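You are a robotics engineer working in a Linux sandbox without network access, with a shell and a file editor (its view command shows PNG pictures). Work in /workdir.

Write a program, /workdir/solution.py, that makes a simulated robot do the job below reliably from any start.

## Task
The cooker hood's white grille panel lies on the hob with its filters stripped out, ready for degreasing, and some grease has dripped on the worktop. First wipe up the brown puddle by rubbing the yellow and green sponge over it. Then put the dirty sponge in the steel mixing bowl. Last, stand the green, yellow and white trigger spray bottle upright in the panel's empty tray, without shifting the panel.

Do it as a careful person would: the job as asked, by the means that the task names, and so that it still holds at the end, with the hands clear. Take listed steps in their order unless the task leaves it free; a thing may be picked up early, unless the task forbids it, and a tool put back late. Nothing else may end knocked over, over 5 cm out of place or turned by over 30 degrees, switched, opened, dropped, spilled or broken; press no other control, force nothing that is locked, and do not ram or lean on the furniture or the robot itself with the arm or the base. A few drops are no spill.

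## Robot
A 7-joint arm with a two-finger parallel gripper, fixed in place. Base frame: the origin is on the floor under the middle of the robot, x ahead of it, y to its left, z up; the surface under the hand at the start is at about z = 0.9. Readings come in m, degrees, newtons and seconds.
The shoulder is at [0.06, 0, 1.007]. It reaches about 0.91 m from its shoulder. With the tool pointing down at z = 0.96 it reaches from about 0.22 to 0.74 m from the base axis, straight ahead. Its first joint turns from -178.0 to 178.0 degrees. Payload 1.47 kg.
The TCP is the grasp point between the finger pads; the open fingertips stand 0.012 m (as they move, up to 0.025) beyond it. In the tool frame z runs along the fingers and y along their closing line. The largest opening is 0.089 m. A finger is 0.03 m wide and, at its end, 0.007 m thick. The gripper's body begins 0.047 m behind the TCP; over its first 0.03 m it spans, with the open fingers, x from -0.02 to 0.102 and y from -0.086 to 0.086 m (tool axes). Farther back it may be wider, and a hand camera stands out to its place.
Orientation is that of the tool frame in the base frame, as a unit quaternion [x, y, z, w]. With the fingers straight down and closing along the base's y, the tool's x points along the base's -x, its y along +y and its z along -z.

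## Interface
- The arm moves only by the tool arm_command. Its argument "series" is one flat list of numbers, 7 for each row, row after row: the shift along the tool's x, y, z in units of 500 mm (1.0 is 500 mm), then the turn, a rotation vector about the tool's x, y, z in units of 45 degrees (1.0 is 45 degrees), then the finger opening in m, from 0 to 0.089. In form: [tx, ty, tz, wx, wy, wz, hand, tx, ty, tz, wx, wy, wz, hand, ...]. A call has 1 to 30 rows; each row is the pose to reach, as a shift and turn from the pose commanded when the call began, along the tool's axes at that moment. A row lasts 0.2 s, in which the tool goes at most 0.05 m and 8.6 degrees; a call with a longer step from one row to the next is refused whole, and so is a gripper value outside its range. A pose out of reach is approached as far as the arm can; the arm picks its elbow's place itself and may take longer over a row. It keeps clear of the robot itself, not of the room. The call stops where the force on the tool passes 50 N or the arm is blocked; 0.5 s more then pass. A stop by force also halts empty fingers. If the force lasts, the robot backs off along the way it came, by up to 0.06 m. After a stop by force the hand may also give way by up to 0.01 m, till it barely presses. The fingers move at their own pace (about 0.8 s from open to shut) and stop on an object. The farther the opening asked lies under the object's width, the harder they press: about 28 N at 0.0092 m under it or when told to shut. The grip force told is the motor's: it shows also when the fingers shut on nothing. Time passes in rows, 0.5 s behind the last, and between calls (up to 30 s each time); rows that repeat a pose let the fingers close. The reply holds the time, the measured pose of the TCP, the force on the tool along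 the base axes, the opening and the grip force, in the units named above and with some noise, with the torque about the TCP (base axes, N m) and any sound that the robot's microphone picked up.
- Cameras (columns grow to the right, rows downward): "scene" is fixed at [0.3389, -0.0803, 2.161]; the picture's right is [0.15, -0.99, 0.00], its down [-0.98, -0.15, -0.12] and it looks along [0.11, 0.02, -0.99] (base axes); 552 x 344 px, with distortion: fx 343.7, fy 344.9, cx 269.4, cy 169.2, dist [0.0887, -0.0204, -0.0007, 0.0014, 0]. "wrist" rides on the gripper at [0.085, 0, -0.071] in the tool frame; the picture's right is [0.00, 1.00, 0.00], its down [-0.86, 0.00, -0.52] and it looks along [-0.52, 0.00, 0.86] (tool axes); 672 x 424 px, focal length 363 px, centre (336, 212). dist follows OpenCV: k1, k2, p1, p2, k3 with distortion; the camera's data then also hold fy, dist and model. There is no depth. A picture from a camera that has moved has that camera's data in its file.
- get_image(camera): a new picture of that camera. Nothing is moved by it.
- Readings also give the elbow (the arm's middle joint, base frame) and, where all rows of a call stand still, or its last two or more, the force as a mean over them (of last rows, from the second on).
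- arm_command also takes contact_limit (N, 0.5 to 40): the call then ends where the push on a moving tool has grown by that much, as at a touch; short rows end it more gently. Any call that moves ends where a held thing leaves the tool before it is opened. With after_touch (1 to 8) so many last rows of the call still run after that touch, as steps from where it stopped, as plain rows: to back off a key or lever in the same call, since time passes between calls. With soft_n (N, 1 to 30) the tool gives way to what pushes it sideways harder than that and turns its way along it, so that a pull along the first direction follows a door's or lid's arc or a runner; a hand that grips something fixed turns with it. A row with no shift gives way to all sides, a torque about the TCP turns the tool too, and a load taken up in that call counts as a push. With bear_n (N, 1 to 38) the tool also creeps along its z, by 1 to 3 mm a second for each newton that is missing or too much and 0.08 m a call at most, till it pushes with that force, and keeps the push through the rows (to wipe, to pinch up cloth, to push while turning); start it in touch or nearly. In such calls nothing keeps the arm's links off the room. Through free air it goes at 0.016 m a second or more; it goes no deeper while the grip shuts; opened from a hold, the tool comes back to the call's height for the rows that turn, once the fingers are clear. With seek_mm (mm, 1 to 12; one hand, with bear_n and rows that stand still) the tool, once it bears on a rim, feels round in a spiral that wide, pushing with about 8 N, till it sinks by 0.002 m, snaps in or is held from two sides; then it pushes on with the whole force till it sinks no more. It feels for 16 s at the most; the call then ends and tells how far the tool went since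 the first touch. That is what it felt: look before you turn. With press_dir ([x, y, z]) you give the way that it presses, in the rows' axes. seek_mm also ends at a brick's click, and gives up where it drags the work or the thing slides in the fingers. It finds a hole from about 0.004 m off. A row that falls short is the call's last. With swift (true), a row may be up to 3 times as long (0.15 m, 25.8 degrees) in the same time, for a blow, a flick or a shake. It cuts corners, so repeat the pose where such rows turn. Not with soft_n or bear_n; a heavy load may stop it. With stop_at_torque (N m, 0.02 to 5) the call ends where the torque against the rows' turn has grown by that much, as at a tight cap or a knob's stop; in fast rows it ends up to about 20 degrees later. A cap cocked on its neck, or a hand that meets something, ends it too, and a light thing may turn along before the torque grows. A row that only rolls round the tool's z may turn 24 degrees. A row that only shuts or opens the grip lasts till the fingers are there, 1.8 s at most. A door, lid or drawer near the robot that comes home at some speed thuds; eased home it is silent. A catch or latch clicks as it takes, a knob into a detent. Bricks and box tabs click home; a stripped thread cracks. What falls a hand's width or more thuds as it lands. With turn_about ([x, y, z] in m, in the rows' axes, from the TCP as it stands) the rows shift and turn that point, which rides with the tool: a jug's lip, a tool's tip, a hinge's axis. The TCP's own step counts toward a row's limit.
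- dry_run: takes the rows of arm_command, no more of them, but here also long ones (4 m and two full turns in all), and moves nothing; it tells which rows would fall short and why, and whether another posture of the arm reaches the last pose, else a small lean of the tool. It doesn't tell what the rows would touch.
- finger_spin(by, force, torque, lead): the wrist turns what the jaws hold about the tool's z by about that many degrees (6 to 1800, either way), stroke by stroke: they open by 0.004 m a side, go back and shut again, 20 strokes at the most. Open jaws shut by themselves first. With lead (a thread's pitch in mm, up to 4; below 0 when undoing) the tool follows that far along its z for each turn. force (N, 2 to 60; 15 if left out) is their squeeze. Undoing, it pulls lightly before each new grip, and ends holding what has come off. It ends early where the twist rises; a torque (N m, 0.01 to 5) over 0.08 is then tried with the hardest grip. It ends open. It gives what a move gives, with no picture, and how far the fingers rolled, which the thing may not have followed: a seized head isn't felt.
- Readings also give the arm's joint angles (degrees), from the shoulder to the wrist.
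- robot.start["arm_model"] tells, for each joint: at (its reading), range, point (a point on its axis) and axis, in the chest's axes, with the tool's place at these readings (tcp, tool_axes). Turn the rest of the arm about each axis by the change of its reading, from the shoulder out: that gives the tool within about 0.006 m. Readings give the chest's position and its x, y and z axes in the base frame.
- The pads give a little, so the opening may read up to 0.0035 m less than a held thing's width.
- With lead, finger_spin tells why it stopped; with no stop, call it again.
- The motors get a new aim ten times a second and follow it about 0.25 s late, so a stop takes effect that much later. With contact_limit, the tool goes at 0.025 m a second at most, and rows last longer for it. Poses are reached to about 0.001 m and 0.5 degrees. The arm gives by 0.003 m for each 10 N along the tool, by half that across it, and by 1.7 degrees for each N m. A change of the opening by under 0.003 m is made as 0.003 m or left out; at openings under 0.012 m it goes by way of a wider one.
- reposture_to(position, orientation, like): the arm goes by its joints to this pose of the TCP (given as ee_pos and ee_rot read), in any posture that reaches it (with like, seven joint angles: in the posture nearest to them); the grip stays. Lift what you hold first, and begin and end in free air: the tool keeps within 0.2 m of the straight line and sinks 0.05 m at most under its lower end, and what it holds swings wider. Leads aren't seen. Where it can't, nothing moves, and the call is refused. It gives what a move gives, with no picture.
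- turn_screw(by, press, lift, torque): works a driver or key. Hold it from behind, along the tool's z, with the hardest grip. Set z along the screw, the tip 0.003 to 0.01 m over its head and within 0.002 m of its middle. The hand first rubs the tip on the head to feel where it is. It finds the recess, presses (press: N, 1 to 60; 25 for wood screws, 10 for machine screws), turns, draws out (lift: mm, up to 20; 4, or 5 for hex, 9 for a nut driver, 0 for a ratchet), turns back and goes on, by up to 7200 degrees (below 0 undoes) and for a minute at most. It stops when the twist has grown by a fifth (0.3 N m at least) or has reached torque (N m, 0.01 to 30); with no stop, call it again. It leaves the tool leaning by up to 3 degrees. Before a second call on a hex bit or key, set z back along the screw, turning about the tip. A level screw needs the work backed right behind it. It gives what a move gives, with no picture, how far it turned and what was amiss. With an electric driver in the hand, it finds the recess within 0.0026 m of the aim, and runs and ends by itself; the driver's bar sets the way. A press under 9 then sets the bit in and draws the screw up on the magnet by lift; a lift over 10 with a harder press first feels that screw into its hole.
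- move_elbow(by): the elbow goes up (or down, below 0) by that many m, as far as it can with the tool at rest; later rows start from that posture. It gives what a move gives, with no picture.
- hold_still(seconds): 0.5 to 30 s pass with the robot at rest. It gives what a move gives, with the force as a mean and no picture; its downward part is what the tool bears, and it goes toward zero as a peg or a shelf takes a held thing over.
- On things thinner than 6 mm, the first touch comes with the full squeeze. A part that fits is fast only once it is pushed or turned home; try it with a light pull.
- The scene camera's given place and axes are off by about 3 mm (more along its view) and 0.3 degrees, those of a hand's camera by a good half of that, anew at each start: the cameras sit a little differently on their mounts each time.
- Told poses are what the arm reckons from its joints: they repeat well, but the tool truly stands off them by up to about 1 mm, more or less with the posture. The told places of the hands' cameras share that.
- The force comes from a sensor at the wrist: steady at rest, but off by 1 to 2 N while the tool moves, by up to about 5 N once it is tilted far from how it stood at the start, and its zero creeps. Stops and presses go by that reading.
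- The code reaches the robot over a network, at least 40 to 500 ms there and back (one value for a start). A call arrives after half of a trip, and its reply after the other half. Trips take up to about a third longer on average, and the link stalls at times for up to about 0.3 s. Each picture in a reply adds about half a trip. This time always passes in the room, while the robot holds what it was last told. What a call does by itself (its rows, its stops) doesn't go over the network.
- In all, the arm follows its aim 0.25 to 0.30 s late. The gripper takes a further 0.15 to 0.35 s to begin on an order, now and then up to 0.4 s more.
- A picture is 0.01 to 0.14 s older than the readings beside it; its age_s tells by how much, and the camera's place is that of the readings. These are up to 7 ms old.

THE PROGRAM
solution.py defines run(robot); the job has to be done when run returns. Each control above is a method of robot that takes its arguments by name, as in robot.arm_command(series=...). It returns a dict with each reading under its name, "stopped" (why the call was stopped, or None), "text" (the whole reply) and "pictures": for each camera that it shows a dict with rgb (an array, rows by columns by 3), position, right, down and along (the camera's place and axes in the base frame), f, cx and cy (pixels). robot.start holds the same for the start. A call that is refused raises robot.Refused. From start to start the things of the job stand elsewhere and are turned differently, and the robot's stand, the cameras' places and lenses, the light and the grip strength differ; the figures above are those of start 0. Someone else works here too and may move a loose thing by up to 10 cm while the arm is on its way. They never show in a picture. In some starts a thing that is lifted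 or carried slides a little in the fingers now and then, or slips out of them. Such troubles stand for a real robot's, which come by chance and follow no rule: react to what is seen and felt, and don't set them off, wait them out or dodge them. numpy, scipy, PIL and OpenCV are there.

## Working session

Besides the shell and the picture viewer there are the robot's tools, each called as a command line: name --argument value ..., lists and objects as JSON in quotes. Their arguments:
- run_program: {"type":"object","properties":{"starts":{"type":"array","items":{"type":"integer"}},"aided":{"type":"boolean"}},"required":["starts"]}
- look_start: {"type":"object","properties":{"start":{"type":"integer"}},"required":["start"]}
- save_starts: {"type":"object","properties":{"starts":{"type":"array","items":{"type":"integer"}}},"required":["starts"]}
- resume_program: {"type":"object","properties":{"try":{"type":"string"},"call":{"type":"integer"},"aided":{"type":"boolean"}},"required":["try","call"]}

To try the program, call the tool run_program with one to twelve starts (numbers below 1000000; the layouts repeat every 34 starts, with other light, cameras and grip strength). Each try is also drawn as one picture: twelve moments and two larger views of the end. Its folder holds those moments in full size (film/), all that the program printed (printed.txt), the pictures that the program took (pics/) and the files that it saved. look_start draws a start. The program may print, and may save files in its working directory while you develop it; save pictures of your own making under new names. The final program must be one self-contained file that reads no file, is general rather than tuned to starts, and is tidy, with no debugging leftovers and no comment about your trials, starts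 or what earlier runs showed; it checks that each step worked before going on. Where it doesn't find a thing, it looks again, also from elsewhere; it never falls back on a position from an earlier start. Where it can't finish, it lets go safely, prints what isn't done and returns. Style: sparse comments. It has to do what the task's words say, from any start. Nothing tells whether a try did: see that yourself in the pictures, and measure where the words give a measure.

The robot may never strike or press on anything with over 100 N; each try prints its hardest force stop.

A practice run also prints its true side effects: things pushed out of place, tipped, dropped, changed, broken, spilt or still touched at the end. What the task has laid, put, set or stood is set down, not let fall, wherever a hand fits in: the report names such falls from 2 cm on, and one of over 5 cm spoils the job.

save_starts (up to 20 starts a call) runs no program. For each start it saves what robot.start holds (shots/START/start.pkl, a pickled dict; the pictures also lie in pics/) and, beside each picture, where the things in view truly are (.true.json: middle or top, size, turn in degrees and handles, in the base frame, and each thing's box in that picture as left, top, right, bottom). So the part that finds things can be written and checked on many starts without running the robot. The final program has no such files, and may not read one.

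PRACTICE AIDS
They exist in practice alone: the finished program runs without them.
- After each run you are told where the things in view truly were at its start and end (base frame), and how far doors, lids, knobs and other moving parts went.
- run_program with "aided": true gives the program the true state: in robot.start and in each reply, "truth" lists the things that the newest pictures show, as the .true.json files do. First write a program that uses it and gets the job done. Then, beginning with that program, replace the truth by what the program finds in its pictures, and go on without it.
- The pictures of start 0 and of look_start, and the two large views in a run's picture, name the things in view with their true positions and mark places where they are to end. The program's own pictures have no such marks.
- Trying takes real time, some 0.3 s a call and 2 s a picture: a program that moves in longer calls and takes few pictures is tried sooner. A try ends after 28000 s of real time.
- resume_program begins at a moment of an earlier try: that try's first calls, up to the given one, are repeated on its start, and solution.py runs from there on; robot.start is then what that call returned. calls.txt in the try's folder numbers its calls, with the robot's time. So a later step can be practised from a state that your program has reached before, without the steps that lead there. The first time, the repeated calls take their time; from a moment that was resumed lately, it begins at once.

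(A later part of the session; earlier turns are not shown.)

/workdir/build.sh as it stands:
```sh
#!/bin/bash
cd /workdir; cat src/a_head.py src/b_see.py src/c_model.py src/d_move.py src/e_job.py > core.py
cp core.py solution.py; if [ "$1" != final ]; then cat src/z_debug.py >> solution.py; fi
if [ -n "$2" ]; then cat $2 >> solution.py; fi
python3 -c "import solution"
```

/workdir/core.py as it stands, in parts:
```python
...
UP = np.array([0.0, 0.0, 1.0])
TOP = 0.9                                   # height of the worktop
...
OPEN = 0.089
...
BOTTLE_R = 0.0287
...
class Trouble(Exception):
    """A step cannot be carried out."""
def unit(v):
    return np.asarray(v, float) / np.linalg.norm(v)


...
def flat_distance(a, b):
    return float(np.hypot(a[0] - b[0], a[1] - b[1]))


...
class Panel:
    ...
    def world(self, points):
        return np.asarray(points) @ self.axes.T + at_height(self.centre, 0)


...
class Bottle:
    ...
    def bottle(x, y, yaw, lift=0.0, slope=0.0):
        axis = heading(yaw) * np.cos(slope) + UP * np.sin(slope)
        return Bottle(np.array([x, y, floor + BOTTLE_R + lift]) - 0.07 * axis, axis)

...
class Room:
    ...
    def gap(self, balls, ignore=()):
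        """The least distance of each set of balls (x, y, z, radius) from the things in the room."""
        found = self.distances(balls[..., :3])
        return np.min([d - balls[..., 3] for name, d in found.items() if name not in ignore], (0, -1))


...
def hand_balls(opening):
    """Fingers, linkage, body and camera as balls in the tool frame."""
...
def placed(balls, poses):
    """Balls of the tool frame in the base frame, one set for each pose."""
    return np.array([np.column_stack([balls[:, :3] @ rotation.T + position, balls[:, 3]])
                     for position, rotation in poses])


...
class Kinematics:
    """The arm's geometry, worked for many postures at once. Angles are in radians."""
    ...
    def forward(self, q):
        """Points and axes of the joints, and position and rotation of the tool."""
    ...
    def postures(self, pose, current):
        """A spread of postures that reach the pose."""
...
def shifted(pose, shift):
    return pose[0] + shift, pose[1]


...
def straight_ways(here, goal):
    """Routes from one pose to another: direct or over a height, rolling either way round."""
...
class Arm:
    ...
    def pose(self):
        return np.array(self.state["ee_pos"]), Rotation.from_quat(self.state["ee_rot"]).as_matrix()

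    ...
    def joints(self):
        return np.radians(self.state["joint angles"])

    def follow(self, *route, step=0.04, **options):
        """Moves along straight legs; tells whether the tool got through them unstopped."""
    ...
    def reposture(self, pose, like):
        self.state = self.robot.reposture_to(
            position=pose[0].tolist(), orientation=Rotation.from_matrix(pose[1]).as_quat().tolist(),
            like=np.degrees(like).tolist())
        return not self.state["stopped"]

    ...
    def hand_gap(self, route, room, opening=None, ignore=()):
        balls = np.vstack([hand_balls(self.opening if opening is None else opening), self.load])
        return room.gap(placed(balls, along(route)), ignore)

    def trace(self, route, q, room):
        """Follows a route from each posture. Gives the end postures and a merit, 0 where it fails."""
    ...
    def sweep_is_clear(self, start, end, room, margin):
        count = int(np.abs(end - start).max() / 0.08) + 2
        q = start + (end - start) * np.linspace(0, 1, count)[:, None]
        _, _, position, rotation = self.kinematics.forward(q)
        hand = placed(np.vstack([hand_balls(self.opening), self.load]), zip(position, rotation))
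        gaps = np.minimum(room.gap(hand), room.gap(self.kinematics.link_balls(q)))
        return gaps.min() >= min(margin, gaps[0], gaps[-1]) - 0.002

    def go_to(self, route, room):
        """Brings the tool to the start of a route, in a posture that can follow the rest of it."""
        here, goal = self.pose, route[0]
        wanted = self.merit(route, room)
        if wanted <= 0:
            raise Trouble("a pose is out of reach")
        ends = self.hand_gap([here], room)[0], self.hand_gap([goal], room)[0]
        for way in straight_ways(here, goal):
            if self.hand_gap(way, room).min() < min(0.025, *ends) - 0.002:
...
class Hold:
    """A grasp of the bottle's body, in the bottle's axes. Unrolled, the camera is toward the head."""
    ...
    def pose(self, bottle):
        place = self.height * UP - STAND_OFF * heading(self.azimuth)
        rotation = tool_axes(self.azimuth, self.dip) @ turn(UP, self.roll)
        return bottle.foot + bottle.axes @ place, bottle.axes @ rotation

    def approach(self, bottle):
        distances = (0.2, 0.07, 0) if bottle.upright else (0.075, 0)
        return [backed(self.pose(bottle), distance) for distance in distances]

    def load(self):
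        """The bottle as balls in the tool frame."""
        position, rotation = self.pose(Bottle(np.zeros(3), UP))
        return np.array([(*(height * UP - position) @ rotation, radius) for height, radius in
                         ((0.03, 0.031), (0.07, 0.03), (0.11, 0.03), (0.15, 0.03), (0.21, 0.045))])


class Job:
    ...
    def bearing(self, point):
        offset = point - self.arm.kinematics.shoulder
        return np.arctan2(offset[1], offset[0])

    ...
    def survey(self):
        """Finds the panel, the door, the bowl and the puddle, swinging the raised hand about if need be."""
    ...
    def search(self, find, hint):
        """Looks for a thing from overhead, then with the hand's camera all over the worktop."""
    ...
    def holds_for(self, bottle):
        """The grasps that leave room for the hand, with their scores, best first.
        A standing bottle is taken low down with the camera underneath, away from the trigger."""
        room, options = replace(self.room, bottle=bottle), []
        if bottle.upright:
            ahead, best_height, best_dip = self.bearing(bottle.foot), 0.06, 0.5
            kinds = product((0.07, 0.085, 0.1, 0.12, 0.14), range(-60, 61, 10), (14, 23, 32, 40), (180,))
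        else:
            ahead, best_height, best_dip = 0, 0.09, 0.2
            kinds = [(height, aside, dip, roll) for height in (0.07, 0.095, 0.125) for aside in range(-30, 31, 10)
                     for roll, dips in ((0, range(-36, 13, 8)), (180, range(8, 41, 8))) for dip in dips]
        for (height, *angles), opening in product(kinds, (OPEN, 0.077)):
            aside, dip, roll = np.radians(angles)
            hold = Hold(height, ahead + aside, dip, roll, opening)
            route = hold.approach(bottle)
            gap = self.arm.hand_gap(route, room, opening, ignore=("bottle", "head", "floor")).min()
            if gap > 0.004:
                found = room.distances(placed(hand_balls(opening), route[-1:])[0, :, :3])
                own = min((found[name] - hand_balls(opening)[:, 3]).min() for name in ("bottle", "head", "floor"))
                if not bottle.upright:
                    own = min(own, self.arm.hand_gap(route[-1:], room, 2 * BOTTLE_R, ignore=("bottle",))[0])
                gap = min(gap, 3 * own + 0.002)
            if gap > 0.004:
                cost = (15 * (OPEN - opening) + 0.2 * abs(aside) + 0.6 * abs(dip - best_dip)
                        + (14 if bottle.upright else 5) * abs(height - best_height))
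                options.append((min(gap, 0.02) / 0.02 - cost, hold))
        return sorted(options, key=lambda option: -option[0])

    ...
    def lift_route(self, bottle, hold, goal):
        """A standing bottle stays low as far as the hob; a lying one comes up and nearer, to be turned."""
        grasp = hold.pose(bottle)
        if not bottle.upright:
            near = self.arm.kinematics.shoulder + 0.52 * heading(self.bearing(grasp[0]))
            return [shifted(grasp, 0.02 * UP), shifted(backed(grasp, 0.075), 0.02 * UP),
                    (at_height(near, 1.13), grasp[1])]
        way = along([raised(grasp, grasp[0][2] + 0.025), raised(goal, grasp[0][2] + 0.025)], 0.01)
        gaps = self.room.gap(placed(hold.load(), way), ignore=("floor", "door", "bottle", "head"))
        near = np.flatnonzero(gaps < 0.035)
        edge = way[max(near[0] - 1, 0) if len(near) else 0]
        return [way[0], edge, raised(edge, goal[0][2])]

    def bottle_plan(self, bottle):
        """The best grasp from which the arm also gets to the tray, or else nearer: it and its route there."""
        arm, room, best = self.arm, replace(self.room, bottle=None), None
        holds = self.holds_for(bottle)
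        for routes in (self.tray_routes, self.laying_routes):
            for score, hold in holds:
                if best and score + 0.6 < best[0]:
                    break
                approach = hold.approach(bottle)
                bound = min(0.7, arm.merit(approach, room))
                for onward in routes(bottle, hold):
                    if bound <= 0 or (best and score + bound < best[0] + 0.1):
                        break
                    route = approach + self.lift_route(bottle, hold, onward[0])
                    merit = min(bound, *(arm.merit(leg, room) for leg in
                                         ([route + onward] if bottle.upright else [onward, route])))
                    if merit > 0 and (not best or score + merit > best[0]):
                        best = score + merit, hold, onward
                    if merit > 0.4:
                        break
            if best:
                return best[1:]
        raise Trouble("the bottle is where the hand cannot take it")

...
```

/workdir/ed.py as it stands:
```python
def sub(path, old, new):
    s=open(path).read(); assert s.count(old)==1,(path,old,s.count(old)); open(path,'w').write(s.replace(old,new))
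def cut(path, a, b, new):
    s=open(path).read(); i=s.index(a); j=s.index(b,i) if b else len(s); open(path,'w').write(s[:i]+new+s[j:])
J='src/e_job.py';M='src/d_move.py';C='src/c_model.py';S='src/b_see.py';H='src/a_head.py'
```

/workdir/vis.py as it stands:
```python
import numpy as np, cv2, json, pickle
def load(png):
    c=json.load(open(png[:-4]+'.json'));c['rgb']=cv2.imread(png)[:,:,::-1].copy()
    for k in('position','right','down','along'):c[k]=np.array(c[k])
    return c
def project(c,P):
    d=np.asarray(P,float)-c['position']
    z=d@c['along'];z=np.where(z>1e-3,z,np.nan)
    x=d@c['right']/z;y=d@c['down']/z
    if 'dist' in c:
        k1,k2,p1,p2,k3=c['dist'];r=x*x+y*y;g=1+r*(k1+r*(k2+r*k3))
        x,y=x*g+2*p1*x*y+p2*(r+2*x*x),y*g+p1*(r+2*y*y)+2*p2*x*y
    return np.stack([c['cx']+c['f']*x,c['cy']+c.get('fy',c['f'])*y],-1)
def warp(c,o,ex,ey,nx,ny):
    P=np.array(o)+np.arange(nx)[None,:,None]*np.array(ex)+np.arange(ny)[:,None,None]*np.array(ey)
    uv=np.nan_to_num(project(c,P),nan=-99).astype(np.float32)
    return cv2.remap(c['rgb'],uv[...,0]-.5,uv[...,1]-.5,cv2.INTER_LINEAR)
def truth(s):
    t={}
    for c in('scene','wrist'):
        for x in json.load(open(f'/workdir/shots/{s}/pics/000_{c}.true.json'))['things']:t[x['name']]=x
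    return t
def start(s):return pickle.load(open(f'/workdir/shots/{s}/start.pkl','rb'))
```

```bash
cd /workdir && cat > /tmp/t.py <<'E'
import numpy as np
from core import *
from vis import start
k=Kinematics(start(57))
for a,b in (([-66,23,125,108,-19,86,32],[-66.509, -12.998, 25.674, 81.613, 5.994, 110.019, -68.338]),([-62,8,115,76,-8,108,22],[-66.509, -12.998, 25.674, 81.613, 5.994, 110.019, -68.338])):
    a,b=np.radians(a),np.radians(b)
    q=a+(b-a)*np.linspace(0,1,11)[:,None]
    P,_,p,R=k.forward(q)
    d=unit(p[-1]-p[0]);o=p-p[0]
    print(np.round(np.linalg.norm(o-np.outer(o@d,d),axis=1),3),np.round(p[:,2],3),np.round(np.degrees(np.arccos(-R[:,2,2]))), np.round(P[:,3],2)[[0,5,-1]])
E
python3 - < /tmp/t.py; grep -h 'REFUSED' runs/*/log.txt | wc -l; grep -c REFUSED runs/*/log.txt | grep -v ':0'; grep -h 'repos' runs/*/log.txt | grep -v REFUSED | wc -l
```

```text
[0.    0.052 0.094 0.126 0.145 0.152 0.146 0.127 0.095 0.053 0.   ] [1.09  1.073 1.062 1.06  1.066 1.081 1.103 1.132 1.167 1.205 1.246] [ 0.  5.  9. 12. 14. 14. 13. 12.  9.  5. nan] [[ 0.13 -0.06  1.29]
 [ 0.12 -0.01  1.3 ]
 [ 0.07  0.03  1.3 ]]
[0.    0.041 0.074 0.098 0.112 0.116 0.111 0.096 0.072 0.04  0.   ] [1.227 1.212 1.201 1.195 1.192 1.194 1.199 1.208 1.219 1.232 1.246] [ 1.  3.  5.  7.  8.  8.  7.  6.  5.  3. nan] [[0.11 0.01 1.3 ]
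 [0.11 0.02 1.3 ]
 [0.07 0.03 1.3 ]]
51
runs/011_start1/log.txt:2
runs/011_start10/log.txt:3
runs/011_start11/log.txt:10
runs/011_start5/log.txt:2
runs/013_start1/log.txt:2
runs/019_start57/log.txt:32
56<stdin>:10: RuntimeWarning: invalid value encountered in arccos
```

```bash
cd /workdir && python3 - <<'E'
import glob,re
for f in sorted(glob.glob('runs/*/log.txt')):
    last=None;prev=False
    for l in open(f):
        if 'REFUSED' in l:
            if not prev: print(f[5:17],'REF from',last,'to',l[l.index('{'):].replace("'",'').replace(', ',',')[:170].strip())
            prev=True;continue
        m=re.search(r' (p\[.*?\]).*(w\S+) .*(q\[.*?\])',l)
        if m:
            if 'repos' in l and f>'runs/014' : print(f[5:17],'ok  from',last,'to',m.group(1),m.group(3))
            if 'repos' in l or 'go_to' not in l: prev=False
            last=' '.join(m.groups())
E
```

```text
Traceback (most recent call last):
  File "<stdin>", line 6, in <module>
ValueError: substring not found
```

```bash
cd /workdir && python3 - <<'E'
import glob,re
for f in sorted(glob.glob('runs/*/log.txt')):
    last=None;prev=False
    for l in open(f):
        if 'REFUSED' in l:
            if not prev: print(f[5:17],'REF from',last,'to',l[max(0,l.find('{')):].replace("'",'').replace(', ',',')[:170].strip())
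            prev=True;continue
        m=re.search(r' (p\[.*?\]).*(w\S+) .*(q\[.*?\])',l)
        if m:
            if 'repos' in l and f>'runs/015' : print(f[5:17],'ok  from',last,'to',m.group(1),m.group(3))
            if 'repos' in l or 'go_to' not in l: prev=False
            last=' '.join(m.groups())
E
```

```text
011_start1/l REF from p[0.508,0.261,1.091] w0.0423 q[-5,11,40,86,-7,86,-130] to 13 REFUSED reposture_to it found no way there; nothing moved
011_start10/ REF from p[0.385,0.188,1.089] w0.0406 q[-46,-42,52,114,32,94,150] to 13 REFUSED reposture_to it found no way there; nothing moved
011_start11/ REF from p[0.44,0.219,1.019] w0.0421 q[61,30,-50,79,-158,-82,-11] to 11 REFUSED reposture_to it found no way there; nothing moved
011_start5/l REF from p[0.505,0.259,1.089] w0.0424 q[-26,15,65,87,-14,86,-125] to 13 REFUSED reposture_to it found no way there; nothing moved
013_start1/l REF from p[0.508,0.26,1.09] w0.0423 q[-5,11,40,86,-7,86,-130] to {position: [0.401,0.146,1.044],orientation: [0.002,1.0,0.0,-0.0],like: [76.749,16.997,-67.529,94.51,-164.058,-79.25,7.325]}
015_start10/ ok  from p[0.402,-0.204,1.175] w0.0742 q[-40,-12,7,95,2,96,-43] to p[0.58,-0.451,1.174] q[-87,16,46,94,-129,1,118]
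016_start0/l ok  from None to p[0.678,-0.345,1.174] q[-16,13,-18,94,-105,6,111]
016_start10/ ok  from None to p[0.58,-0.451,1.174] q[-87,16,45,94,-128,1,116]
016_start13/ ok  from None to p[0.618,-0.444,1.173] q[-73,19,33,88,-124,0,113]
016_start30/ ok  from p[0.654,-0.41,1.097] w0.0889 q[-25,26,-13,75,8,48,-4] to p[0.69,-0.429,1.005] q[-44,46,7,54,23,59,58]
016_start4/l ok  from None to p[0.569,-0.437,1.174] q[-62,6,19,103,-112,11,114]
016_start4/l ok  from p[0.572,0.026,1.147] w0.0889 q[-19,-23,18,128,-158,2,166] to p[0.671,-0.014,1.12] q[-70,6,71,102,-9,43,6]
016_start4/l ok  from p[0.58,0.004,1.129] w0.0574 q[-48,12,57,83,-13,88,40] to p[0.719,0.01,1.059] q[-19,13,29,121,-145,55,150]
017_start10/ ok  from None to p[0.523,-0.509,1.099] q[-20,23,-46,89,68,55,101]
017_start10/ ok  from p[0.523,-0.509,1.099] w0.089 q[-20,23,-46,89,68,55,101] to p[0.56,-0.485,1.098] q[-19,18,-34,94,58,37,114]
017_start10/ ok  from p[0.554,-0.488,1.098] w0.089 q[-19,18,-35,94,58,37,114] to p[0.554,-0.488,1.099] q[-94,22,53,98,13,24,140]
017_start30/ ok  from None to p[0.574,-0.42,1.076] q[-67,18,18,94,60,52,86]
018_start10/ ok  from None to p[0.518,-0.505,1.098] q[-16,22,-50,91,69,55,99]
018_start22/ ok  from None to p[0.605,-0.172,1.148] q[36,19,-44,82,-37,82,-89]
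019_start57/ ok  from None to p[0.42,0.455,1.007] q[3,42,74,81,-40,86,-48]
019_start57/ REF from p[0.355,0.298,1.09] w0.042 q[-66,23,125,108,-19,86,32] to {position: [0.365,-0.202,1.246],orientation: [0.968,0.25,0.0,-0.0],like: [-66.509,-12.998,25.674,81.613,5.994,110.019,-68.338]}
019_start58/ ok  from p[0.353,-0.288,1.175] w0.0753 q[44,-32,-60,91,-28,104,-37] to p[0.61,-0.302,1.098] q[-24,27,17,74,-58,88,-80]
```

```bash
cd /workdir && grep ' repos ' runs/*/log.txt | grep -v REFUSED | grep -o 'runs/[0-9_a-z]*\| w0\.[0-9]*' | paste - - | awk '{print substr($2,1,5)}' | sort | uniq -c; grep ' repos ' runs/*/log.txt | grep ' w0.04' | cut -c1-220
```

```text
      1 w0.00
      8 w0.04
      1 w0.05
     15 w0.07
     31 w0.08
runs/010_start30/log.txt:10 t17.1 c0.1 repos reposture n0  p[0.336,0.234,1.09] F[0.2,0.0,-0.3] w0.0413 g7.3 q[-40,-49,50,116,36,98,154]  
runs/010_start30/log.txt:13 t24.3 c0.9 repos reposture n0  p[0.363,0.16,0.964] F[0.1,0.5,0.1] w0.0413 g8.1 q[80,-36,-44,140,-26,69,-114]  
runs/011_start13/log.txt:13 t27.8 c1.1 repos reposture n0  p[0.348,0.147,0.963] F[-0.2,-0.1,0.2] M[0.01,-0.02,0.0] w0.042 g7.3 q[70,-37,-37,143,-23,69,-132]  
runs/011_start13/log.txt:25 t70.5 c0.2 repos reposture n0  p[0.429,-0.183,1.086] F[0.1,0.0,-0.2] M[0.0,0.01,0.0] w0.042 g8.0 q[-70,-17,37,111,10,83,144]  
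runs/011_start14/log.txt:24 t57.1 c0.2 repos reposture n0  p[0.398,-0.286,1.087] F[-0.1,0.4,-0.5] M[-0.04,-0.01,-0.01] w0.042 g7.4 q[-90,-10,45,105,8,82,153]  
runs/011_start4/log.txt:10 t21.5 c0.1 repos reposture n0  p[0.385,0.234,1.089] F[0.0,0.0,0.0] M[0.01,0.0,0.0] w0.0414 g7.3 q[-48,-42,57,110,34,95,154]  
runs/011_start8/log.txt:24 t52.1 c0.2 repos reposture n0  p[0.395,-0.326,1.086] F[-0.7,0.6,-0.6] M[-0.08,-0.1,0.01] w0.0422 g7.3 q[57,-37,-74,97,-36,94,-156]  
runs/013_start11/log.txt:24 t50.1 c0.2 repos reposture n0  p[0.401,-0.216,1.086] F[0.1,0.2,0.1] M[-0.03,0.01,0.0] w0.0421 g7.2 q[55,-45,-59,110,-37,96,-159]  
```

```bash
cd /workdir && python3 - <<'E'
from ed import *
cut(M,'    def go_to(self, route, room):',None,'''    def go_by_joints(self, route, room, wanted):
        """Swings to the route's start in another posture. Gives None where no swing is to be had."""
        here, goal = self.pose, route[0]
        least = min(0.01, *self.hand_gap([here], room), *self.hand_gap([goal], room)) - 0.002
        for lift, drop in sorted(product((0, 0.06, 0.14, 0.22), (0, 0.08, 0.16)), key=sum):
            start, end = shifted(here, lift * UP), shifted(goal, drop * UP)
            first, passable = self.trace([here, start], self.joints[None], room)
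            if (lift and passable[0] <= 0) or any(self.hand_gap(leg, room).min() < least
                                                  for leg in ([here, start], [end, goal])):
                continue
            q = self.kinematics.postures(end, first[0])
            merit, refused = self.trace([end] + route, q, room)[1], []
            for k in np.argsort(0.1 * np.abs(q - first).max(1) - merit):
                if merit[k] < 0.5 * wanted or any(np.abs(q[k] - other).max() < 0.5 for other in refused):
                    continue
                if self.sweep_is_clear(first[0], q[k], room, 0.05):
                    if abs(self.pose[0][2] - start[0][2]) > 0.01 and not self.follow(start):
                        return False
                    with suppress(self.robot.Refused):
                        return self.reposture(end, q[k]) and (not drop or self.follow(goal))
                refused.append(q[k])
        return None

    def straight_way(self, route, room, wanted):
        """A free way to the route's start that leaves the arm with more than the wanted merit."""
        here, goal = self.pose, route[0]
        least = min(0.025, *self.hand_gap([here], room), *self.hand_gap([goal], room)) - 0.002
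        for way in straight_ways(here, goal):
            if self.hand_gap(way, room).min() >= least:
                q, passable = self.trace(way, self.joints[None], room)
                if passable[0] > 0 and self.trace(route, q, room)[1][0] > wanted:
                    return way[1:]
        return None

    def go_to(self, route, room):
        """Brings the tool to the start of a route, in a posture that can follow the rest of it."""
        best = self.merit(route, room)
        if best <= 0:
            raise Trouble("a pose is out of reach")
        way = self.straight_way(route, room, 0.6 * best)
        if not way:
            arrived = self.go_by_joints(route, room, best)
            if arrived is not None:
                return arrived
            way = self.straight_way(route, room, 0.1 * best)
        if not way:
            raise Trouble("there is no free way to a pose")
        return self.follow(*way)
''')
sub(J,'''        gaps = self.room.gap(placed(hold.load(), way), ignore=("floor", "door", "bottle", "head"))
        near = np.flatnonzero(gaps < 0.035)
''','''        body = self.room.gap(placed(hold.load(), way), ignore=("floor", "door", "bottle", "head"))
        hand = self.room.gap(placed(hand_balls(2 * BOTTLE_R), way), ignore=("floor", "bottle", "head"))
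        near = np.flatnonzero((body < 0.035) | (hand < min(0.03, hand[0] - 0.002)))
''')
sub(J,'''                    route = approach + self.lift_route(bottle, hold, onward[0])
''','''                    lift = self.lift_route(bottle, hold, onward[0])
                    if bottle.upright and arm.hand_gap(lift + onward[:1], room, 2 * BOTTLE_R).min() < 0.008:
                        continue
                    route = approach + lift
''')
E
./build.sh; python3 - 3 < tcarry.py | awk '/NONE|rim|bowl|floor|door [-0-9(]* load|fitt/'
```

```text
0 2 NONE [ 0.12 -0.44  0.9 ]
5 1 h0.14 dip40 t1 low0.00  hand: bowl 10(10) load: bowl 10(21)
8 2 NONE [-0.21 -0.4   0.9 ]
9 1 NONE [ 0.05 -0.45  0.9 ]
9 2 NONE [ 0.08 -0.38  0.9 ]
17 0 h0.085 dip23 t2 low0.09  hand: bowl 9(72) load: 
17 1 h0.07 dip40 t3 low0.06  hand: bowl 12(61) load: 
17 2 h0.085 dip40 t4 low0.12  hand: bowl 10(94) load: 
19 1 h0.07 dip40 t2 low0.00  hand:  load: fittings 10(10)
22 2 h0.1 dip40 t1 low0.00  hand:  load: fittings 4(4)
28 2 h0.07 dip40 t1 low0.00  hand:  load: fittings 10(10)
33 0 h0.1 dip40 t1 low0.00  hand:  load: fittings 9(9)
```

```bash
cd /workdir && cat > tdist.py <<'E'
import glob,re,sys,numpy as np
def vec(l,key):
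    m=re.search(key+r'=?\(\[([^\]]*)\]',l)
    return np.array([float(x) for x in m.group(1).split(',')]) if m else None
for f in sorted(glob.glob(f'runs/{sys.argv[1]}*/log.txt')):
    S=[];B=[];W=[];ts=tb=False;sl=[]
    for l in open(f):
        if 'take_sponge' in l: ts=True
        if 'move_upright' in l or 'carry_bottle' in l: tb=True
        if 'find_sponge' in l and not ts and (v:=vec(l,'centre')) is not None:S.append(v)
        if 'find_bottle' in l and not tb and (v:=vec(l,'foot')) is not None:B.append(v)
        if 'find_bowl' in l and '[' in l: W.append(np.array([float(x) for x in l[l.index('[')+1:l.index(']')].split()]))
    sp=lambda X: round(float(np.linalg.norm(np.array(X)[:,:2]-X[0][:2],axis=1).max()),3) if X else 0
    r=sp(S),sp(B),sp(W)
    if max(r)>0.025: print(f,r)
E
python3 - 0 < tdist.py
```

```text
runs/010_start2/log.txt (0.199, 0.004, 0.004)
runs/010_start25/log.txt (0.149, 0.0, 0.002)
runs/010_start7/log.txt (0.073, 0.002, 0.004)
runs/011_start12/log.txt (0.23, 0.014, 0.01)
runs/011_start3/log.txt (0.192, 0.004, 0.004)
runs/014_start3/log.txt (0.19, 0.005, 0.003)
runs/016_start13/log.txt (0, 0.002, 0.283)
runs/017_start10/log.txt (0, 0.032, 0.001)
runs/017_start30/log.txt (0, 0.039, 0.005)
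runs/017_start8/log.txt (0, 0.038, 0.01)
```

```bash
cd /workdir && cat > /tmp/t.py <<'E'
import sys,time,numpy as np,core
from core import *
from vis import start,truth
class Stub:
    Refused=type('Refused',(Exception,),{})
    def __init__(s,n): s.start=start(n)
for n,p in ((0,(0.12,-0.44)),(8,(-0.21,-0.4)),(9,(0.05,-0.45)),(9,(0.08,-0.38))):
    j=Job(Stub(n));j.survey();room=j.room;room.wall=room.wall or -0.625
    b=Bottle(room.panel.world((*p,TOP)),UP);room.bottle=b
    H=j.holds_for(b)
    print(n,p,'dist',round(flat_distance(b.foot,j.arm.kinematics.shoulder),3),'bowl',round(flat_distance(b.foot,room.bowl),3),'holds',len(H),'reach',sum(j.arm.merit(h.approach(b),replace(room,bottle=None))>0 for s,h in H[:200:3]))
    ok=[]
    for h,a,d,r in product((0.1,0.12,0.14),(-40,-20,0,20,40),(0,10,20,30,40),(0,np.pi)):
        hold=Hold(h,j.bearing(b.foot)+np.radians(a),np.radians(d),r,OPEN);route=hold.approach(b)
        if j.arm.hand_gap(route,room,OPEN,ignore=('bottle','head')).min()>0.004 and j.arm.hand_gap(route[-1:],room,OPEN).min()>0.001:
            m=j.arm.merit(route,replace(room,bottle=None))
            if m>0: ok.append((h,a,d,round(r),round(float(m),2)))
    print('  ',ok[:12],len(ok))
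E
python3 - < /tmp/t.py
```

```text
0 (0.12, -0.44) dist 0.92 bowl 0.498 holds 349 reach 0
   [] 0
8 (-0.21, -0.4) dist 0.618 bowl 0.163 holds 0 reach 0
   [(0.14, 0, 20, 0, 0.68), (0.14, 0, 30, 0, 0.85), (0.14, 0, 40, 0, 1.0), (0.14, 20, 20, 0, 0.72), (0.14, 20, 30, 0, 1.0), (0.14, 20, 40, 0, 1.0)] 6
9 (0.05, -0.45) dist 0.915 bowl 0.462 holds 366 reach 0
   [] 0
9 (0.08, -0.38) dist 0.91 bowl 0.468 holds 308 reach 0
   [] 0
```

```bash
cd /workdir && python3 - <<'E'
from ed import *
sub(J,'''            kinds = product((0.07, 0.085, 0.1, 0.12, 0.14), range(-60, 61, 10), (14, 23, 32, 40), (180,))
''','''            kinds = [(height, aside, dip, roll) for aside in range(-60, 61, 10) for dip in (14, 23, 32, 40)
                     for roll, heights in ((180, (0.07, 0.085, 0.1, 0.12, 0.14)), (0, (0.143,))) for height in heights]
''')
E
./build.sh; python3 - 3 < tcarry.py | awk '/NONE|rim|bowl|floor|door [-0-9(]* load|fitt|h0.14/'
```

```text
0 2 NONE [ 0.12 -0.44  0.9 ]
5 1 h0.143 dip32 t1 low0.00  hand:  load: bowl 10(21)
5 2 h0.143 dip32 t1 low0.05  hand:  load: 
8 0 h0.143 dip32 t1 low0.06  hand:  load: 
8 2 h0.143 dip32 t1 low0.00  hand:  load: bowl 1(3)
9 1 NONE [ 0.05 -0.45  0.9 ]
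9 2 NONE [ 0.08 -0.38  0.9 ]
17 0 h0.085 dip23 t2 low0.09  hand: bowl 9(72) load: 
17 1 h0.07 dip40 t3 low0.06  hand: bowl 12(61) load: 
17 2 h0.085 dip40 t4 low0.12  hand: bowl 10(94) load: 
19 1 h0.07 dip40 t3 low0.00  hand:  load: fittings 10(10)
22 2 h0.1 dip40 t1 low0.00  hand:  load: fittings 4(4)
26 2 h0.143 dip32 t1 low0.07  hand:  load: 
27 2 h0.14 dip14 t13 low0.11  hand:  load: 
28 2 h0.07 dip40 t1 low0.00  hand:  load: fittings 10(10)
33 0 h0.1 dip40 t1 low0.00  hand:  load: fittings 9(9)
```

```bash
cd /workdir && python3 - <<'E'
from ed import *
sub(J,'''                        + (14 if bottle.upright else 5) * abs(height - best_height))
''','''                        + (14 if bottle.upright else 5) * abs(height - best_height) + 0.5 * (bottle.upright and not roll))
''')
E
./build.sh
cat > res.py <<'E'
import sys,re
E
ls runs/019_start55
```

```text
calls.txt
film
film.png
log.txt
pics
printed.txt
solution.py
```

run_program --starts '[57,61,62,63,65,66,67,42]'

```text
start 57: the program ran to its end; ended at 130 s after 87 calls; force stops 0; side effects: none; picture: runs/020_start57/film.png
truly, at the start (base frame, m): sponge middle [0.422, 0.445, 0.916]; steel mixing bowl middle [0.383, -0.197, 0.962], turned 170.0 degrees; degreaser spray bottle middle [0.596, -0.532, 1.019], turned 176.0 degrees; grille panel tray top [0.76, 0.05, 0.947], turned -90.0 degrees
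truly, at the end (base frame, m): sponge middle [0.37, -0.2, 0.924]; steel mixing bowl middle [0.383, -0.197, 0.962], turned 170.0 degrees; degreaser spray bottle middle [0.758, 0.061, 1.067], turned -104.0 degrees; grille panel tray top [0.76, 0.05, 0.947], turned -90.0 degrees; spray trigger middle [0.764, 0.085, 1.153], turned to -0.0 degrees (shut 0.0, open 20.0); large burner cap middle [0.685, 0.185, 0.924], turned -90.0 degrees; small burner cap middle [0.685, -0.028, 0.924], turned -90.0 degrees; hood grille panel middle [0.782, 0.05, 0.998], turned -90.0 degrees; left pan support middle [0.8, 0.184, 0.925], turned -90.0 degrees; right pan support middle [0.798, -0.033, 0.925], turned -90.0 degrees; medium burner cap middle [0.91, 0.185, 0.924], turned -90.0 degrees; medium burner cap middle [0.91, -0.028, 0.924], turned -90.0 degrees; front right knob middle [0.693, -0.212, 0.92], turned to 0.0 degrees (shut 0.0, open 170.0); back left knob middle [0.771, -0.212, 0.92], turned to 0.0 degrees (shut 0.0, open 170.0); right slide bolt middle [0.989, 0.294, 1.038], slid to 0.0 (shut 0.0, open 0.012); back right knob middle [0.849, -0.212, 0.92], turned to 0.0 degrees (shut 0.0, open 170.0)
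truly, parts that move: top drawer unit drawer slides from 0 (shut) to 475 (open) mm: 0 at the start, 0 to 0 on the way, 0 at the end; oven mode dial turns from 0 (shut) to 270 (open) degrees: 0 at the start, 0 to 0 on the way, 0 at the end; second drawer unit drawer slides from 0 (shut) to 475 (open) mm: 0 at the start, 0 to 0 on the way, 0 at the end; oven temperature dial turns from 0 (shut) to 260 (open) degrees: 0 at the start, 0 to 0 on the way, 0 at the end; kitchen door turns from 0 (shut) to 90 (open) degrees: 90 at the start, 90 to 90 on the way, 90 at the end; spray trigger turns from 0 (shut) to 20 (open) degrees: -0 at the start, -0 to -0 on the way, -0 at the end; back left knob turns from 0 (shut) to 170 (open) degrees: 0 at the start, 0 to 0 on the way, 0 at the end; back right knob turns from 0 (shut) to 170 (open) degrees: 0 at the start, 0 to 0 on the way, 0 at the end

start 61: the program ran to its end; ended at 106 s after 51 calls; force stops 0; side effects: none; picture: runs/020_start61/film.png
truly, at the start (base frame, m): sponge middle [0.434, 0.315, 0.916]; steel mixing bowl middle [0.402, -0.378, 0.962], turned 169.0 degrees; degreaser spray bottle middle [0.759, -0.419, 1.019], turned 19.0 degrees; grille panel tray top [0.76, 0.0, 0.947], turned -90.0 degrees; small burner cap middle [0.685, -0.078, 0.924], turned -90.0 degrees; large burner cap middle [0.685, 0.135, 0.924], turned -90.0 degrees
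truly, at the end (base frame, m): sponge middle [0.38, -0.381, 0.928]; steel mixing bowl middle [0.402, -0.378, 0.962], turned 169.0 degrees; degreaser spray bottle middle [0.75, -0.004, 1.067], turned 50.0 degrees; grille panel tray top [0.76, 0.0, 0.947], turned -90.0 degrees; spray trigger middle [0.735, -0.023, 1.153], turned to -0.0 degrees (shut 0.0, open 20.0); small burner cap middle [0.685, -0.078, 0.924], turned -90.0 degrees; large burner cap middle [0.685, 0.135, 0.924], turned -90.0 degrees; hood grille panel middle [0.782, 0.0, 0.998], turned -90.0 degrees; right pan support middle [0.798, -0.083, 0.925], turned -90.0 degrees; left pan support middle [0.8, 0.134, 0.925], turned -90.0 degrees; medium burner cap middle [0.91, -0.078, 0.924], turned -90.0 degrees; medium burner cap middle [0.91, 0.135, 0.924], turned -90.0 degrees; back left knob middle [0.771, -0.262, 0.92], turned to 0.0 degrees (shut 0.0, open 170.0); back right knob middle [0.849, -0.262, 0.92], turned to 0.0 degrees (shut 0.0, open 170.0); right slide bolt middle [0.989, 0.244, 1.038], slid to 0.0 (shut 0.0, open 0.012)
truly, parts that move: oven mode dial turns from 0 (shut) to 270 (open) degrees: 0 at the start, 0 to 0 on the way, 0 at the end; top drawer unit drawer slides from 0 (shut) to 475 (open) mm: 0 at the start, 0 to 0 on the way, 0 at the end; oven temperature dial turns from 0 (shut) to 260 (open) degrees: 0 at the start, 0 to 0 on the way, 0 at the end; kitchen door turns from 0 (shut) to 90 (open) degrees: 90 at the start, 90 to 90 on the way, 90 at the end; spray trigger turns from 0 (shut) to 20 (open) degrees: -0 at the start, -0 to -0 on the way, -0 at the end; back right knob turns from 0 (shut) to 170 (open) degrees: 0 at the start, 0 to 0 on the way, 0 at the end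; left slide bolt slides from 0 (shut) to 12 (open) mm: 0 at the start, 0 to 0 on the way, 0 at the end; back left knob turns from 0 (shut) to 170 (open) degrees: 0 at the start, 0 to 0 on the way, 0 at the end

start 62: the program ran to its end; ended at 110 s after 51 calls; force stops 0; side effects: none; picture: runs/020_start62/film.png
truly, at the start (base frame, m): sponge middle [0.48, 0.345, 0.916]; steel mixing bowl middle [0.392, -0.189, 0.962], turned -79.0 degrees; degreaser spray bottle middle [0.687, -0.39, 1.019], turned 76.0 degrees; grille panel tray top [0.76, 0.0, 0.947], turned -90.0 degrees; front left knob middle [0.615, -0.262, 0.92], turned to 0.0 degrees (shut 0.0, open 170.0); front right knob middle [0.693, -0.262, 0.92], turned to 0.0 degrees (shut 0.0, open 170.0); oven temperature dial middle [0.247, -0.198, 0.806], turned to 0.0 degrees (shut 0.0, open 260.0); small burner cap middle [0.685, -0.078, 0.924], turned -90.0 degrees
truly, at the end (base frame, m): sponge middle [0.381, -0.196, 0.924]; steel mixing bowl middle [0.392, -0.189, 0.962], turned -79.0 degrees; degreaser spray bottle middle [0.762, -0.008, 1.067], turned 80.0 degrees; grille panel tray top [0.76, 0.0, 0.947], turned -90.0 degrees; spray trigger middle [0.758, -0.032, 1.153], turned to -0.0 degrees (shut 0.0, open 20.0); small burner cap middle [0.685, -0.078, 0.924], turned -90.0 degrees; hood grille panel middle [0.782, 0.0, 0.998], turned -90.0 degrees; right pan support middle [0.798, -0.083, 0.925], turned -90.0 degrees; large burner cap middle [0.685, 0.135, 0.924], turned -90.0 degrees; left pan support middle [0.8, 0.134, 0.925], turned -90.0 degrees; medium burner cap middle [0.91, -0.078, 0.924], turned -90.0 degrees; medium burner cap middle [0.91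, 0.135, 0.924], turned -90.0 degrees; left slide bolt middle [0.989, -0.244, 1.038], slid to 0.0 (shut 0.0, open 0.012)
truly, parts that move: front left knob turns from 0 (shut) to 170 (open) degrees: 0 at the start, 0 to 0 on the way, 0 at the end; front right knob turns from 0 (shut) to 170 (open) degrees: 0 at the start, 0 to 0 on the way, 0 at the end; oven temperature dial turns from 0 (shut) to 260 (open) degrees: 0 at the start, 0 to 0 on the way, 0 at the end; top drawer unit drawer slides from 0 (shut) to 475 (open) mm: 0 at the start, 0 to 0 on the way, 0 at the end; oven mode dial turns from 0 (shut) to 270 (open) degrees: 0 at the start, 0 to 0 on the way, 0 at the end; kitchen door turns from 0 (shut) to 90 (open) degrees: 90 at the start, 90 to 90 on the way, 90 at the end; spray trigger turns from 0 (shut) to 20 (open) degrees: -0 at the start, -0 to -0 on the way, -0 at the end; back left knob turns from 0 (shut) to 170 (open) degrees: 0 at the start, 0 to 0 on the way, 0 at the end

start 63: the program ran to its end; ended at 117 s after 54 calls; force stops 0; side effects: none; picture: runs/020_start63/film.png
truly, at the start (base frame, m): sponge middle [0.704, 0.038, 0.916]; steel mixing bowl middle [0.247, -0.395, 0.962], turned -45.0 degrees; degreaser spray bottle middle [0.29, -0.823, 1.019], turned -61.0 degrees; grille panel tray top [0.679, -0.467, 0.947], turned -135.0 degrees
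truly, at the end (base frame, m): sponge middle [0.242, -0.388, 0.922]; steel mixing bowl middle [0.247, -0.395, 0.962], turned -45.0 degrees; degreaser spray bottle middle [0.663, -0.452, 1.067], turned -28.0 degrees; grille panel tray top [0.679, -0.467, 0.947], turned -135.0 degrees; spray trigger middle [0.641, -0.441, 1.153], turned to -0.0 degrees (shut 0.0, open 20.0); hood grille panel middle [0.694, -0.482, 0.998], turned -135.0 degrees; right pan support middle [0.647, -0.553, 0.925], turned -135.0 degrees; large burner cap middle [0.721, -0.318, 0.924], turned -135.0 degrees; left pan support middle [0.802, -0.4, 0.925], turned -135.0 degrees; medium burner cap middle [0.73, -0.628, 0.924], turned -135.0 degrees; medium burner cap middle [0.88, -0.477, 0.924], turned -135.0 degrees; left slide bolt middle [0.668, -0.801, 1.038], slid to 0.0 (shut 0.0, open 0.012)
truly, parts that move: oven mode dial turns from 0 (shut) to 270 (open) degrees: 0 at the start, 0 to 0 on the way, 0 at the end; top drawer unit drawer slides from 0 (shut) to 475 (open) mm: 0 at the start, 0 to 0 on the way, 0 at the end; second drawer unit drawer slides from 0 (shut) to 475 (open) mm: 0 at the start, 0 to 0 on the way, 0 at the end; oven temperature dial turns from 0 (shut) to 260 (open) degrees: 0 at the start, 0 to 0 on the way, 0 at the end; kitchen door turns from 0 (shut) to 90 (open) degrees: 90 at the start, 90 to 90 on the way, 90 at the end; spray trigger turns from 0 (shut) to 20 (open) degrees: -0 at the start, -0 to -0 on the way, -0 at the end; back left knob turns from 0 (shut) to 170 (open) degrees: 0 at the start, 0 to 0 on the way, 0 at the end; back right knob turns from 0 (shut) to 170 (open) degrees: 0 at the start, 0 to 0 on the way, 0 at the end

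start 65: the program ran to its end; ended at 122 s after 62 calls; force stops 0; side effects: none; picture: runs/020_start65/film.png
truly, at the start (base frame, m): sponge middle [0.782, 0.238, 0.916]; steel mixing bowl middle [0.39, -0.234, 0.962], turned 144.0 degrees; degreaser spray bottle middle [0.463, -0.752, 1.019], turned -117.0 degrees; grille panel tray top [0.75, -0.396, 0.947], turned -135.0 degrees
truly, at the end (base frame, m): sponge middle [0.36, -0.225, 0.931]; steel mixing bowl middle [0.387, -0.235, 0.962], turned 144.0 degrees; degreaser spray bottle middle [0.741, -0.386, 1.067], turned -103.0 degrees; grille panel tray top [0.75, -0.396, 0.947], turned -135.0 degrees; spray trigger middle [0.746, -0.363, 1.153], turned to -0.0 degrees (shut 0.0, open 20.0); small burner cap middle [0.641, -0.398, 0.924], turned -135.0 degrees; large burner cap middle [0.792, -0.247, 0.924], turned -135.0 degrees; hood grille panel middle [0.765, -0.411, 0.998], turned -135.0 degrees; right pan support middle [0.718, -0.482, 0.925], turned -135.0 degrees; left pan support middle [0.873, -0.329, 0.925], turned -135.0 degrees; medium burner cap middle [0.801, -0.557, 0.924], turned -135.0 degrees; back left knob middle [0.572, -0.589, 0.92], turned to 0.0 degrees (shut 0.0, open 170.0); medium burner cap middle [0.951, -0.406, 0.924], turned -135.0 degrees; back right knob middle [0.627, -0.644, 0.92], turned to 0.0 degrees (shut 0.0, open 170.0); right slide bolt middle [1.084, -0.385, 1.038], slid to 0.0 (shut 0.0, open 0.012); left slide bolt middle [0.739, -0.73, 1.038], slid to 0.0 (shut 0.0, open 0.012)
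truly, parts that move: oven mode dial turns from 0 (shut) to 270 (open) degrees: 0 at the start, 0 to 0 on the way, 0 at the end; top drawer unit drawer slides from 0 (shut) to 475 (open) mm: 0 at the start, 0 to 0 on the way, 0 at the end; oven temperature dial turns from 0 (shut) to 260 (open) degrees: 0 at the start, 0 to 0 on the way, 0 at the end; spray trigger turns from 0 (shut) to 20 (open) degrees: -0 at the start, -0 to -0 on the way, -0 at the end; kitchen door turns from 0 (shut) to 90 (open) degrees: 90 at the start, 90 to 90 on the way, 90 at the end; back left knob turns from 0 (shut) to 170 (open) degrees: 0 at the start, 0 to 0 on the way, 0 at the end; back right knob turns from 0 (shut) to 170 (open) degrees: 0 at the start, 0 to 0 on the way, 0 at the end; left slide bolt slides from 0 (shut) to 12 (open) mm: 0 at the start, 0 to 0 on the way, 0 at the end

start 66: the program ran to its end; ended at 115 s after 59 calls; force stops 0; side effects: none; picture: runs/020_start66/film.png
truly, at the start (base frame, m): sponge middle [0.375, 0.325, 0.916]; steel mixing bowl middle [0.41, -0.13, 0.962], turned -90.0 degrees; degreaser spray bottle middle [0.612, -0.328, 1.019], turned 72.0 degrees; grille panel tray top [0.76, 0.05, 0.947], turned -90.0 degrees; oven mode dial middle [0.247, 0.192, 0.806], turned to 0.0 degrees (shut 0.0, open 270.0)
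truly, at the end (base frame, m): sponge middle [0.396, -0.132, 0.924]; steel mixing bowl middle [0.41, -0.13, 0.962], turned -90.0 degrees; degreaser spray bottle middle [0.763, 0.046, 1.067], turned 107.0 degrees; grille panel tray top [0.76, 0.05, 0.947], turned -90.0 degrees; spray trigger middle [0.77, 0.023, 1.153], turned to -0.0 degrees (shut 0.0, open 20.0); right pan support middle [0.799, -0.033, 0.925], turned -90.0 degrees; hood grille panel middle [0.782, 0.05, 0.998], turned -90.0 degrees; front right knob middle [0.693, -0.212, 0.92], turned to 0.0 degrees (shut 0.0, open 170.0); back left knob middle [0.771, -0.212, 0.92], turned to 0.0 degrees (shut 0.0, open 170.0); medium burner cap middle [0.91, -0.028, 0.924], turned -90.0 degrees; back right knob middle [0.849, -0.212, 0.92], turned to 0.0 degrees (shut 0.0, open 170.0); large burner cap middle [0.685, 0.185, 0.924], turned -90.0 degrees; left pan support middle [0.8, 0.185, 0.925], turned -90.0 degrees; left slide bolt middle [0.989, -0.194, 1.038], slid to 0.0 (shut 0.0, open 0.012); medium burner cap middle [0.91, 0.185, 0.924], turned -90.0 degrees
truly, parts that move: oven mode dial turns from 0 (shut) to 270 (open) degrees: 0 at the start, 0 to 0 on the way, 0 at the end; top drawer unit drawer slides from 0 (shut) to 475 (open) mm: 0 at the start, 0 to 0 on the way, 0 at the end; front left knob turns from 0 (shut) to 170 (open) degrees: 0 at the start, 0 to 0 on the way, 0 at the end; oven temperature dial turns from 0 (shut) to 260 (open) degrees: 0 at the start, 0 to 0 on the way, 0 at the end; front right knob turns from 0 (shut) to 170 (open) degrees: 0 at the start, 0 to 0 on the way, 0 at the end; back left knob turns from 0 (shut) to 170 (open) degrees: 0 at the start, 0 to 0 on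 the way, 0 at the end; kitchen door turns from 0 (shut) to 90 (open) degrees: 90 at the start, 90 to 90 on the way, 90 at the end; back right knob turns from 0 (shut) to 170 (open) degrees: 0 at the start, 0 to 0 on the way, 0 at the end

start 67: the program ran to its end; ended at 112 s after 51 calls; force stops 0; side effects: none; picture: runs/020_start67/film.png
truly, at the start (base frame, m): sponge middle [0.506, 0.277, 0.916]; steel mixing bowl middle [0.433, -0.419, 0.962], turned 163.0 degrees; degreaser spray bottle middle [0.771, -0.407, 1.019], turned 77.0 degrees; grille panel tray top [0.81, -0.05, 0.947], turned -90.0 degrees; oven mode dial middle [0.297, 0.092, 0.806], turned to 0.0 degrees (shut 0.0, open 270.0)
truly, at the end (base frame, m): sponge middle [0.414, -0.419, 0.926]; steel mixing bowl middle [0.433, -0.419, 0.962], turned 163.0 degrees; degreaser spray bottle middle [0.815, -0.054, 1.067], turned 117.0 degrees; grille panel tray top [0.81, -0.05, 0.947], turned -90.0 degrees; spray trigger middle [0.826, -0.076, 1.153], turned to -0.0 degrees (shut 0.0, open 20.0); small burner cap middle [0.735, -0.128, 0.924], turned -90.0 degrees; hood grille panel middle [0.832, -0.05, 0.998], turned -90.0 degrees; left pan support middle [0.85, 0.084, 0.925], turned -90.0 degrees; right pan support middle [0.848, -0.133, 0.925], turned -90.0 degrees; medium burner cap middle [0.96, 0.085, 0.924], turned -90.0 degrees; medium burner cap middle [0.96, -0.128, 0.924], turned -90.0 degrees; front right knob middle [0.743, -0.312, 0.92], turned to 0.0 degrees (shut 0.0, open 170.0); back left knob middle [0.821, -0.312, 0.92], turned to 0.0 degrees (shut 0.0, open 170.0); right slide bolt middle [1.039, 0.194, 1.038], slid to 0.0 (shut 0.0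, open 0.012); back right knob middle [0.899, -0.312, 0.92], turned to 0.0 degrees (shut 0.0, open 170.0)
truly, parts that move: oven mode dial turns from 0 (shut) to 270 (open) degrees: 0 at the start, 0 to 0 on the way, 0 at the end; top drawer unit drawer slides from 0 (shut) to 475 (open) mm: 0 at the start, 0 to 0 on the way, 0 at the end; second drawer unit drawer slides from 0 (shut) to 475 (open) mm: 0 at the start, 0 to 0 on the way, 0 at the end; oven temperature dial turns from 0 (shut) to 260 (open) degrees: 0 at the start, 0 to 0 on the way, 0 at the end; kitchen door turns from 0 (shut) to 90 (open) degrees: 90 at the start, 90 to 90 on the way, 90 at the end; narrow cupboard door turns from 0 (shut) to 88 (open) degrees: 0 at the start, 0 to 0 on the way, 0 at the end; spray trigger turns from 0 (shut) to 20 (open) degrees: -0 at the start, -0 to -0 on the way, -0 at the end; back left knob turns from 0 (shut) to 170 (open) degrees: 0 at the start, 0 to 0 on the way, 0 at the end

start 42: the program ran to its end; ended at 114 s after 51 calls; force stops 0; side effects: none; picture: runs/020_start42/film.png
truly, at the start (base frame, m): sponge middle [0.332, 0.402, 0.916]; steel mixing bowl middle [0.389, -0.321, 0.962], turned 0.0 degrees; degreaser spray bottle middle [0.602, -0.423, 1.019], turned 138.0 degrees; grille panel tray top [0.76, 0.0, 0.947], turned -90.0 degrees
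truly, at the end (base frame, m): sponge middle [0.382, -0.32, 0.921]; steel mixing bowl middle [0.389, -0.321, 0.962], turned 0.0 degrees; degreaser spray bottle middle [0.763, 0.005, 1.067], turned -164.0 degrees; spray trigger middle [0.786, 0.011, 1.153], turned to -0.0 degrees (shut 0.0, open 20.0); large burner cap middle [0.685, 0.135, 0.924], turned -90.0 degrees; hood grille panel middle [0.782, 0.0, 0.998], turned -90.0 degrees; small burner cap middle [0.685, -0.078, 0.924], turned -90.0 degrees; left pan support middle [0.8, 0.134, 0.925], turned -90.0 degrees; right pan support middle [0.798, -0.083, 0.925], turned -90.0 degrees; medium burner cap middle [0.91, 0.135, 0.924], turned -90.0 degrees; back left knob middle [0.771, -0.262, 0.92], turned to 0.0 degrees (shut 0.0, open 170.0); right slide bolt middle [0.989, 0.244, 1.038], slid to -0.0 (shut 0.0, open 0.012); back right knob middle [0.849, -0.262, 0.92], turned to 0.0 degrees (shut 0.0, open 170.0)
truly, parts that move: oven mode dial turns from 0 (shut) to 270 (open) degrees: 0 at the start, 0 to 0 on the way, 0 at the end; oven temperature dial turns from 0 (shut) to 260 (open) degrees: 0 at the start, 0 to 0 on the way, 0 at the end; spray trigger turns from 0 (shut) to 20 (open) degrees: -0 at the start, -0 to -0 on the way, -0 at the end; kitchen door turns from 0 (shut) to 90 (open) degrees: 90 at the start, 90 to 90 on the way, 90 at the end; left slide bolt slides from 0 (shut) to 12 (open) mm: 0 at the start, 0 to 0 on the way, 0 at the end; back left knob turns from 0 (shut) to 170 (open) degrees: 0 at the start, 0 to 0 on the way, 0 at the end; right slide bolt slides from 0 (shut) to 12 (open) mm: -0 at the start, -0 to -0 on the way, -0 at the end; back right knob turns from 0 (shut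) to 170 (open) degrees: 0 at the start, 0 to 0 on the way, 0 at the end
```

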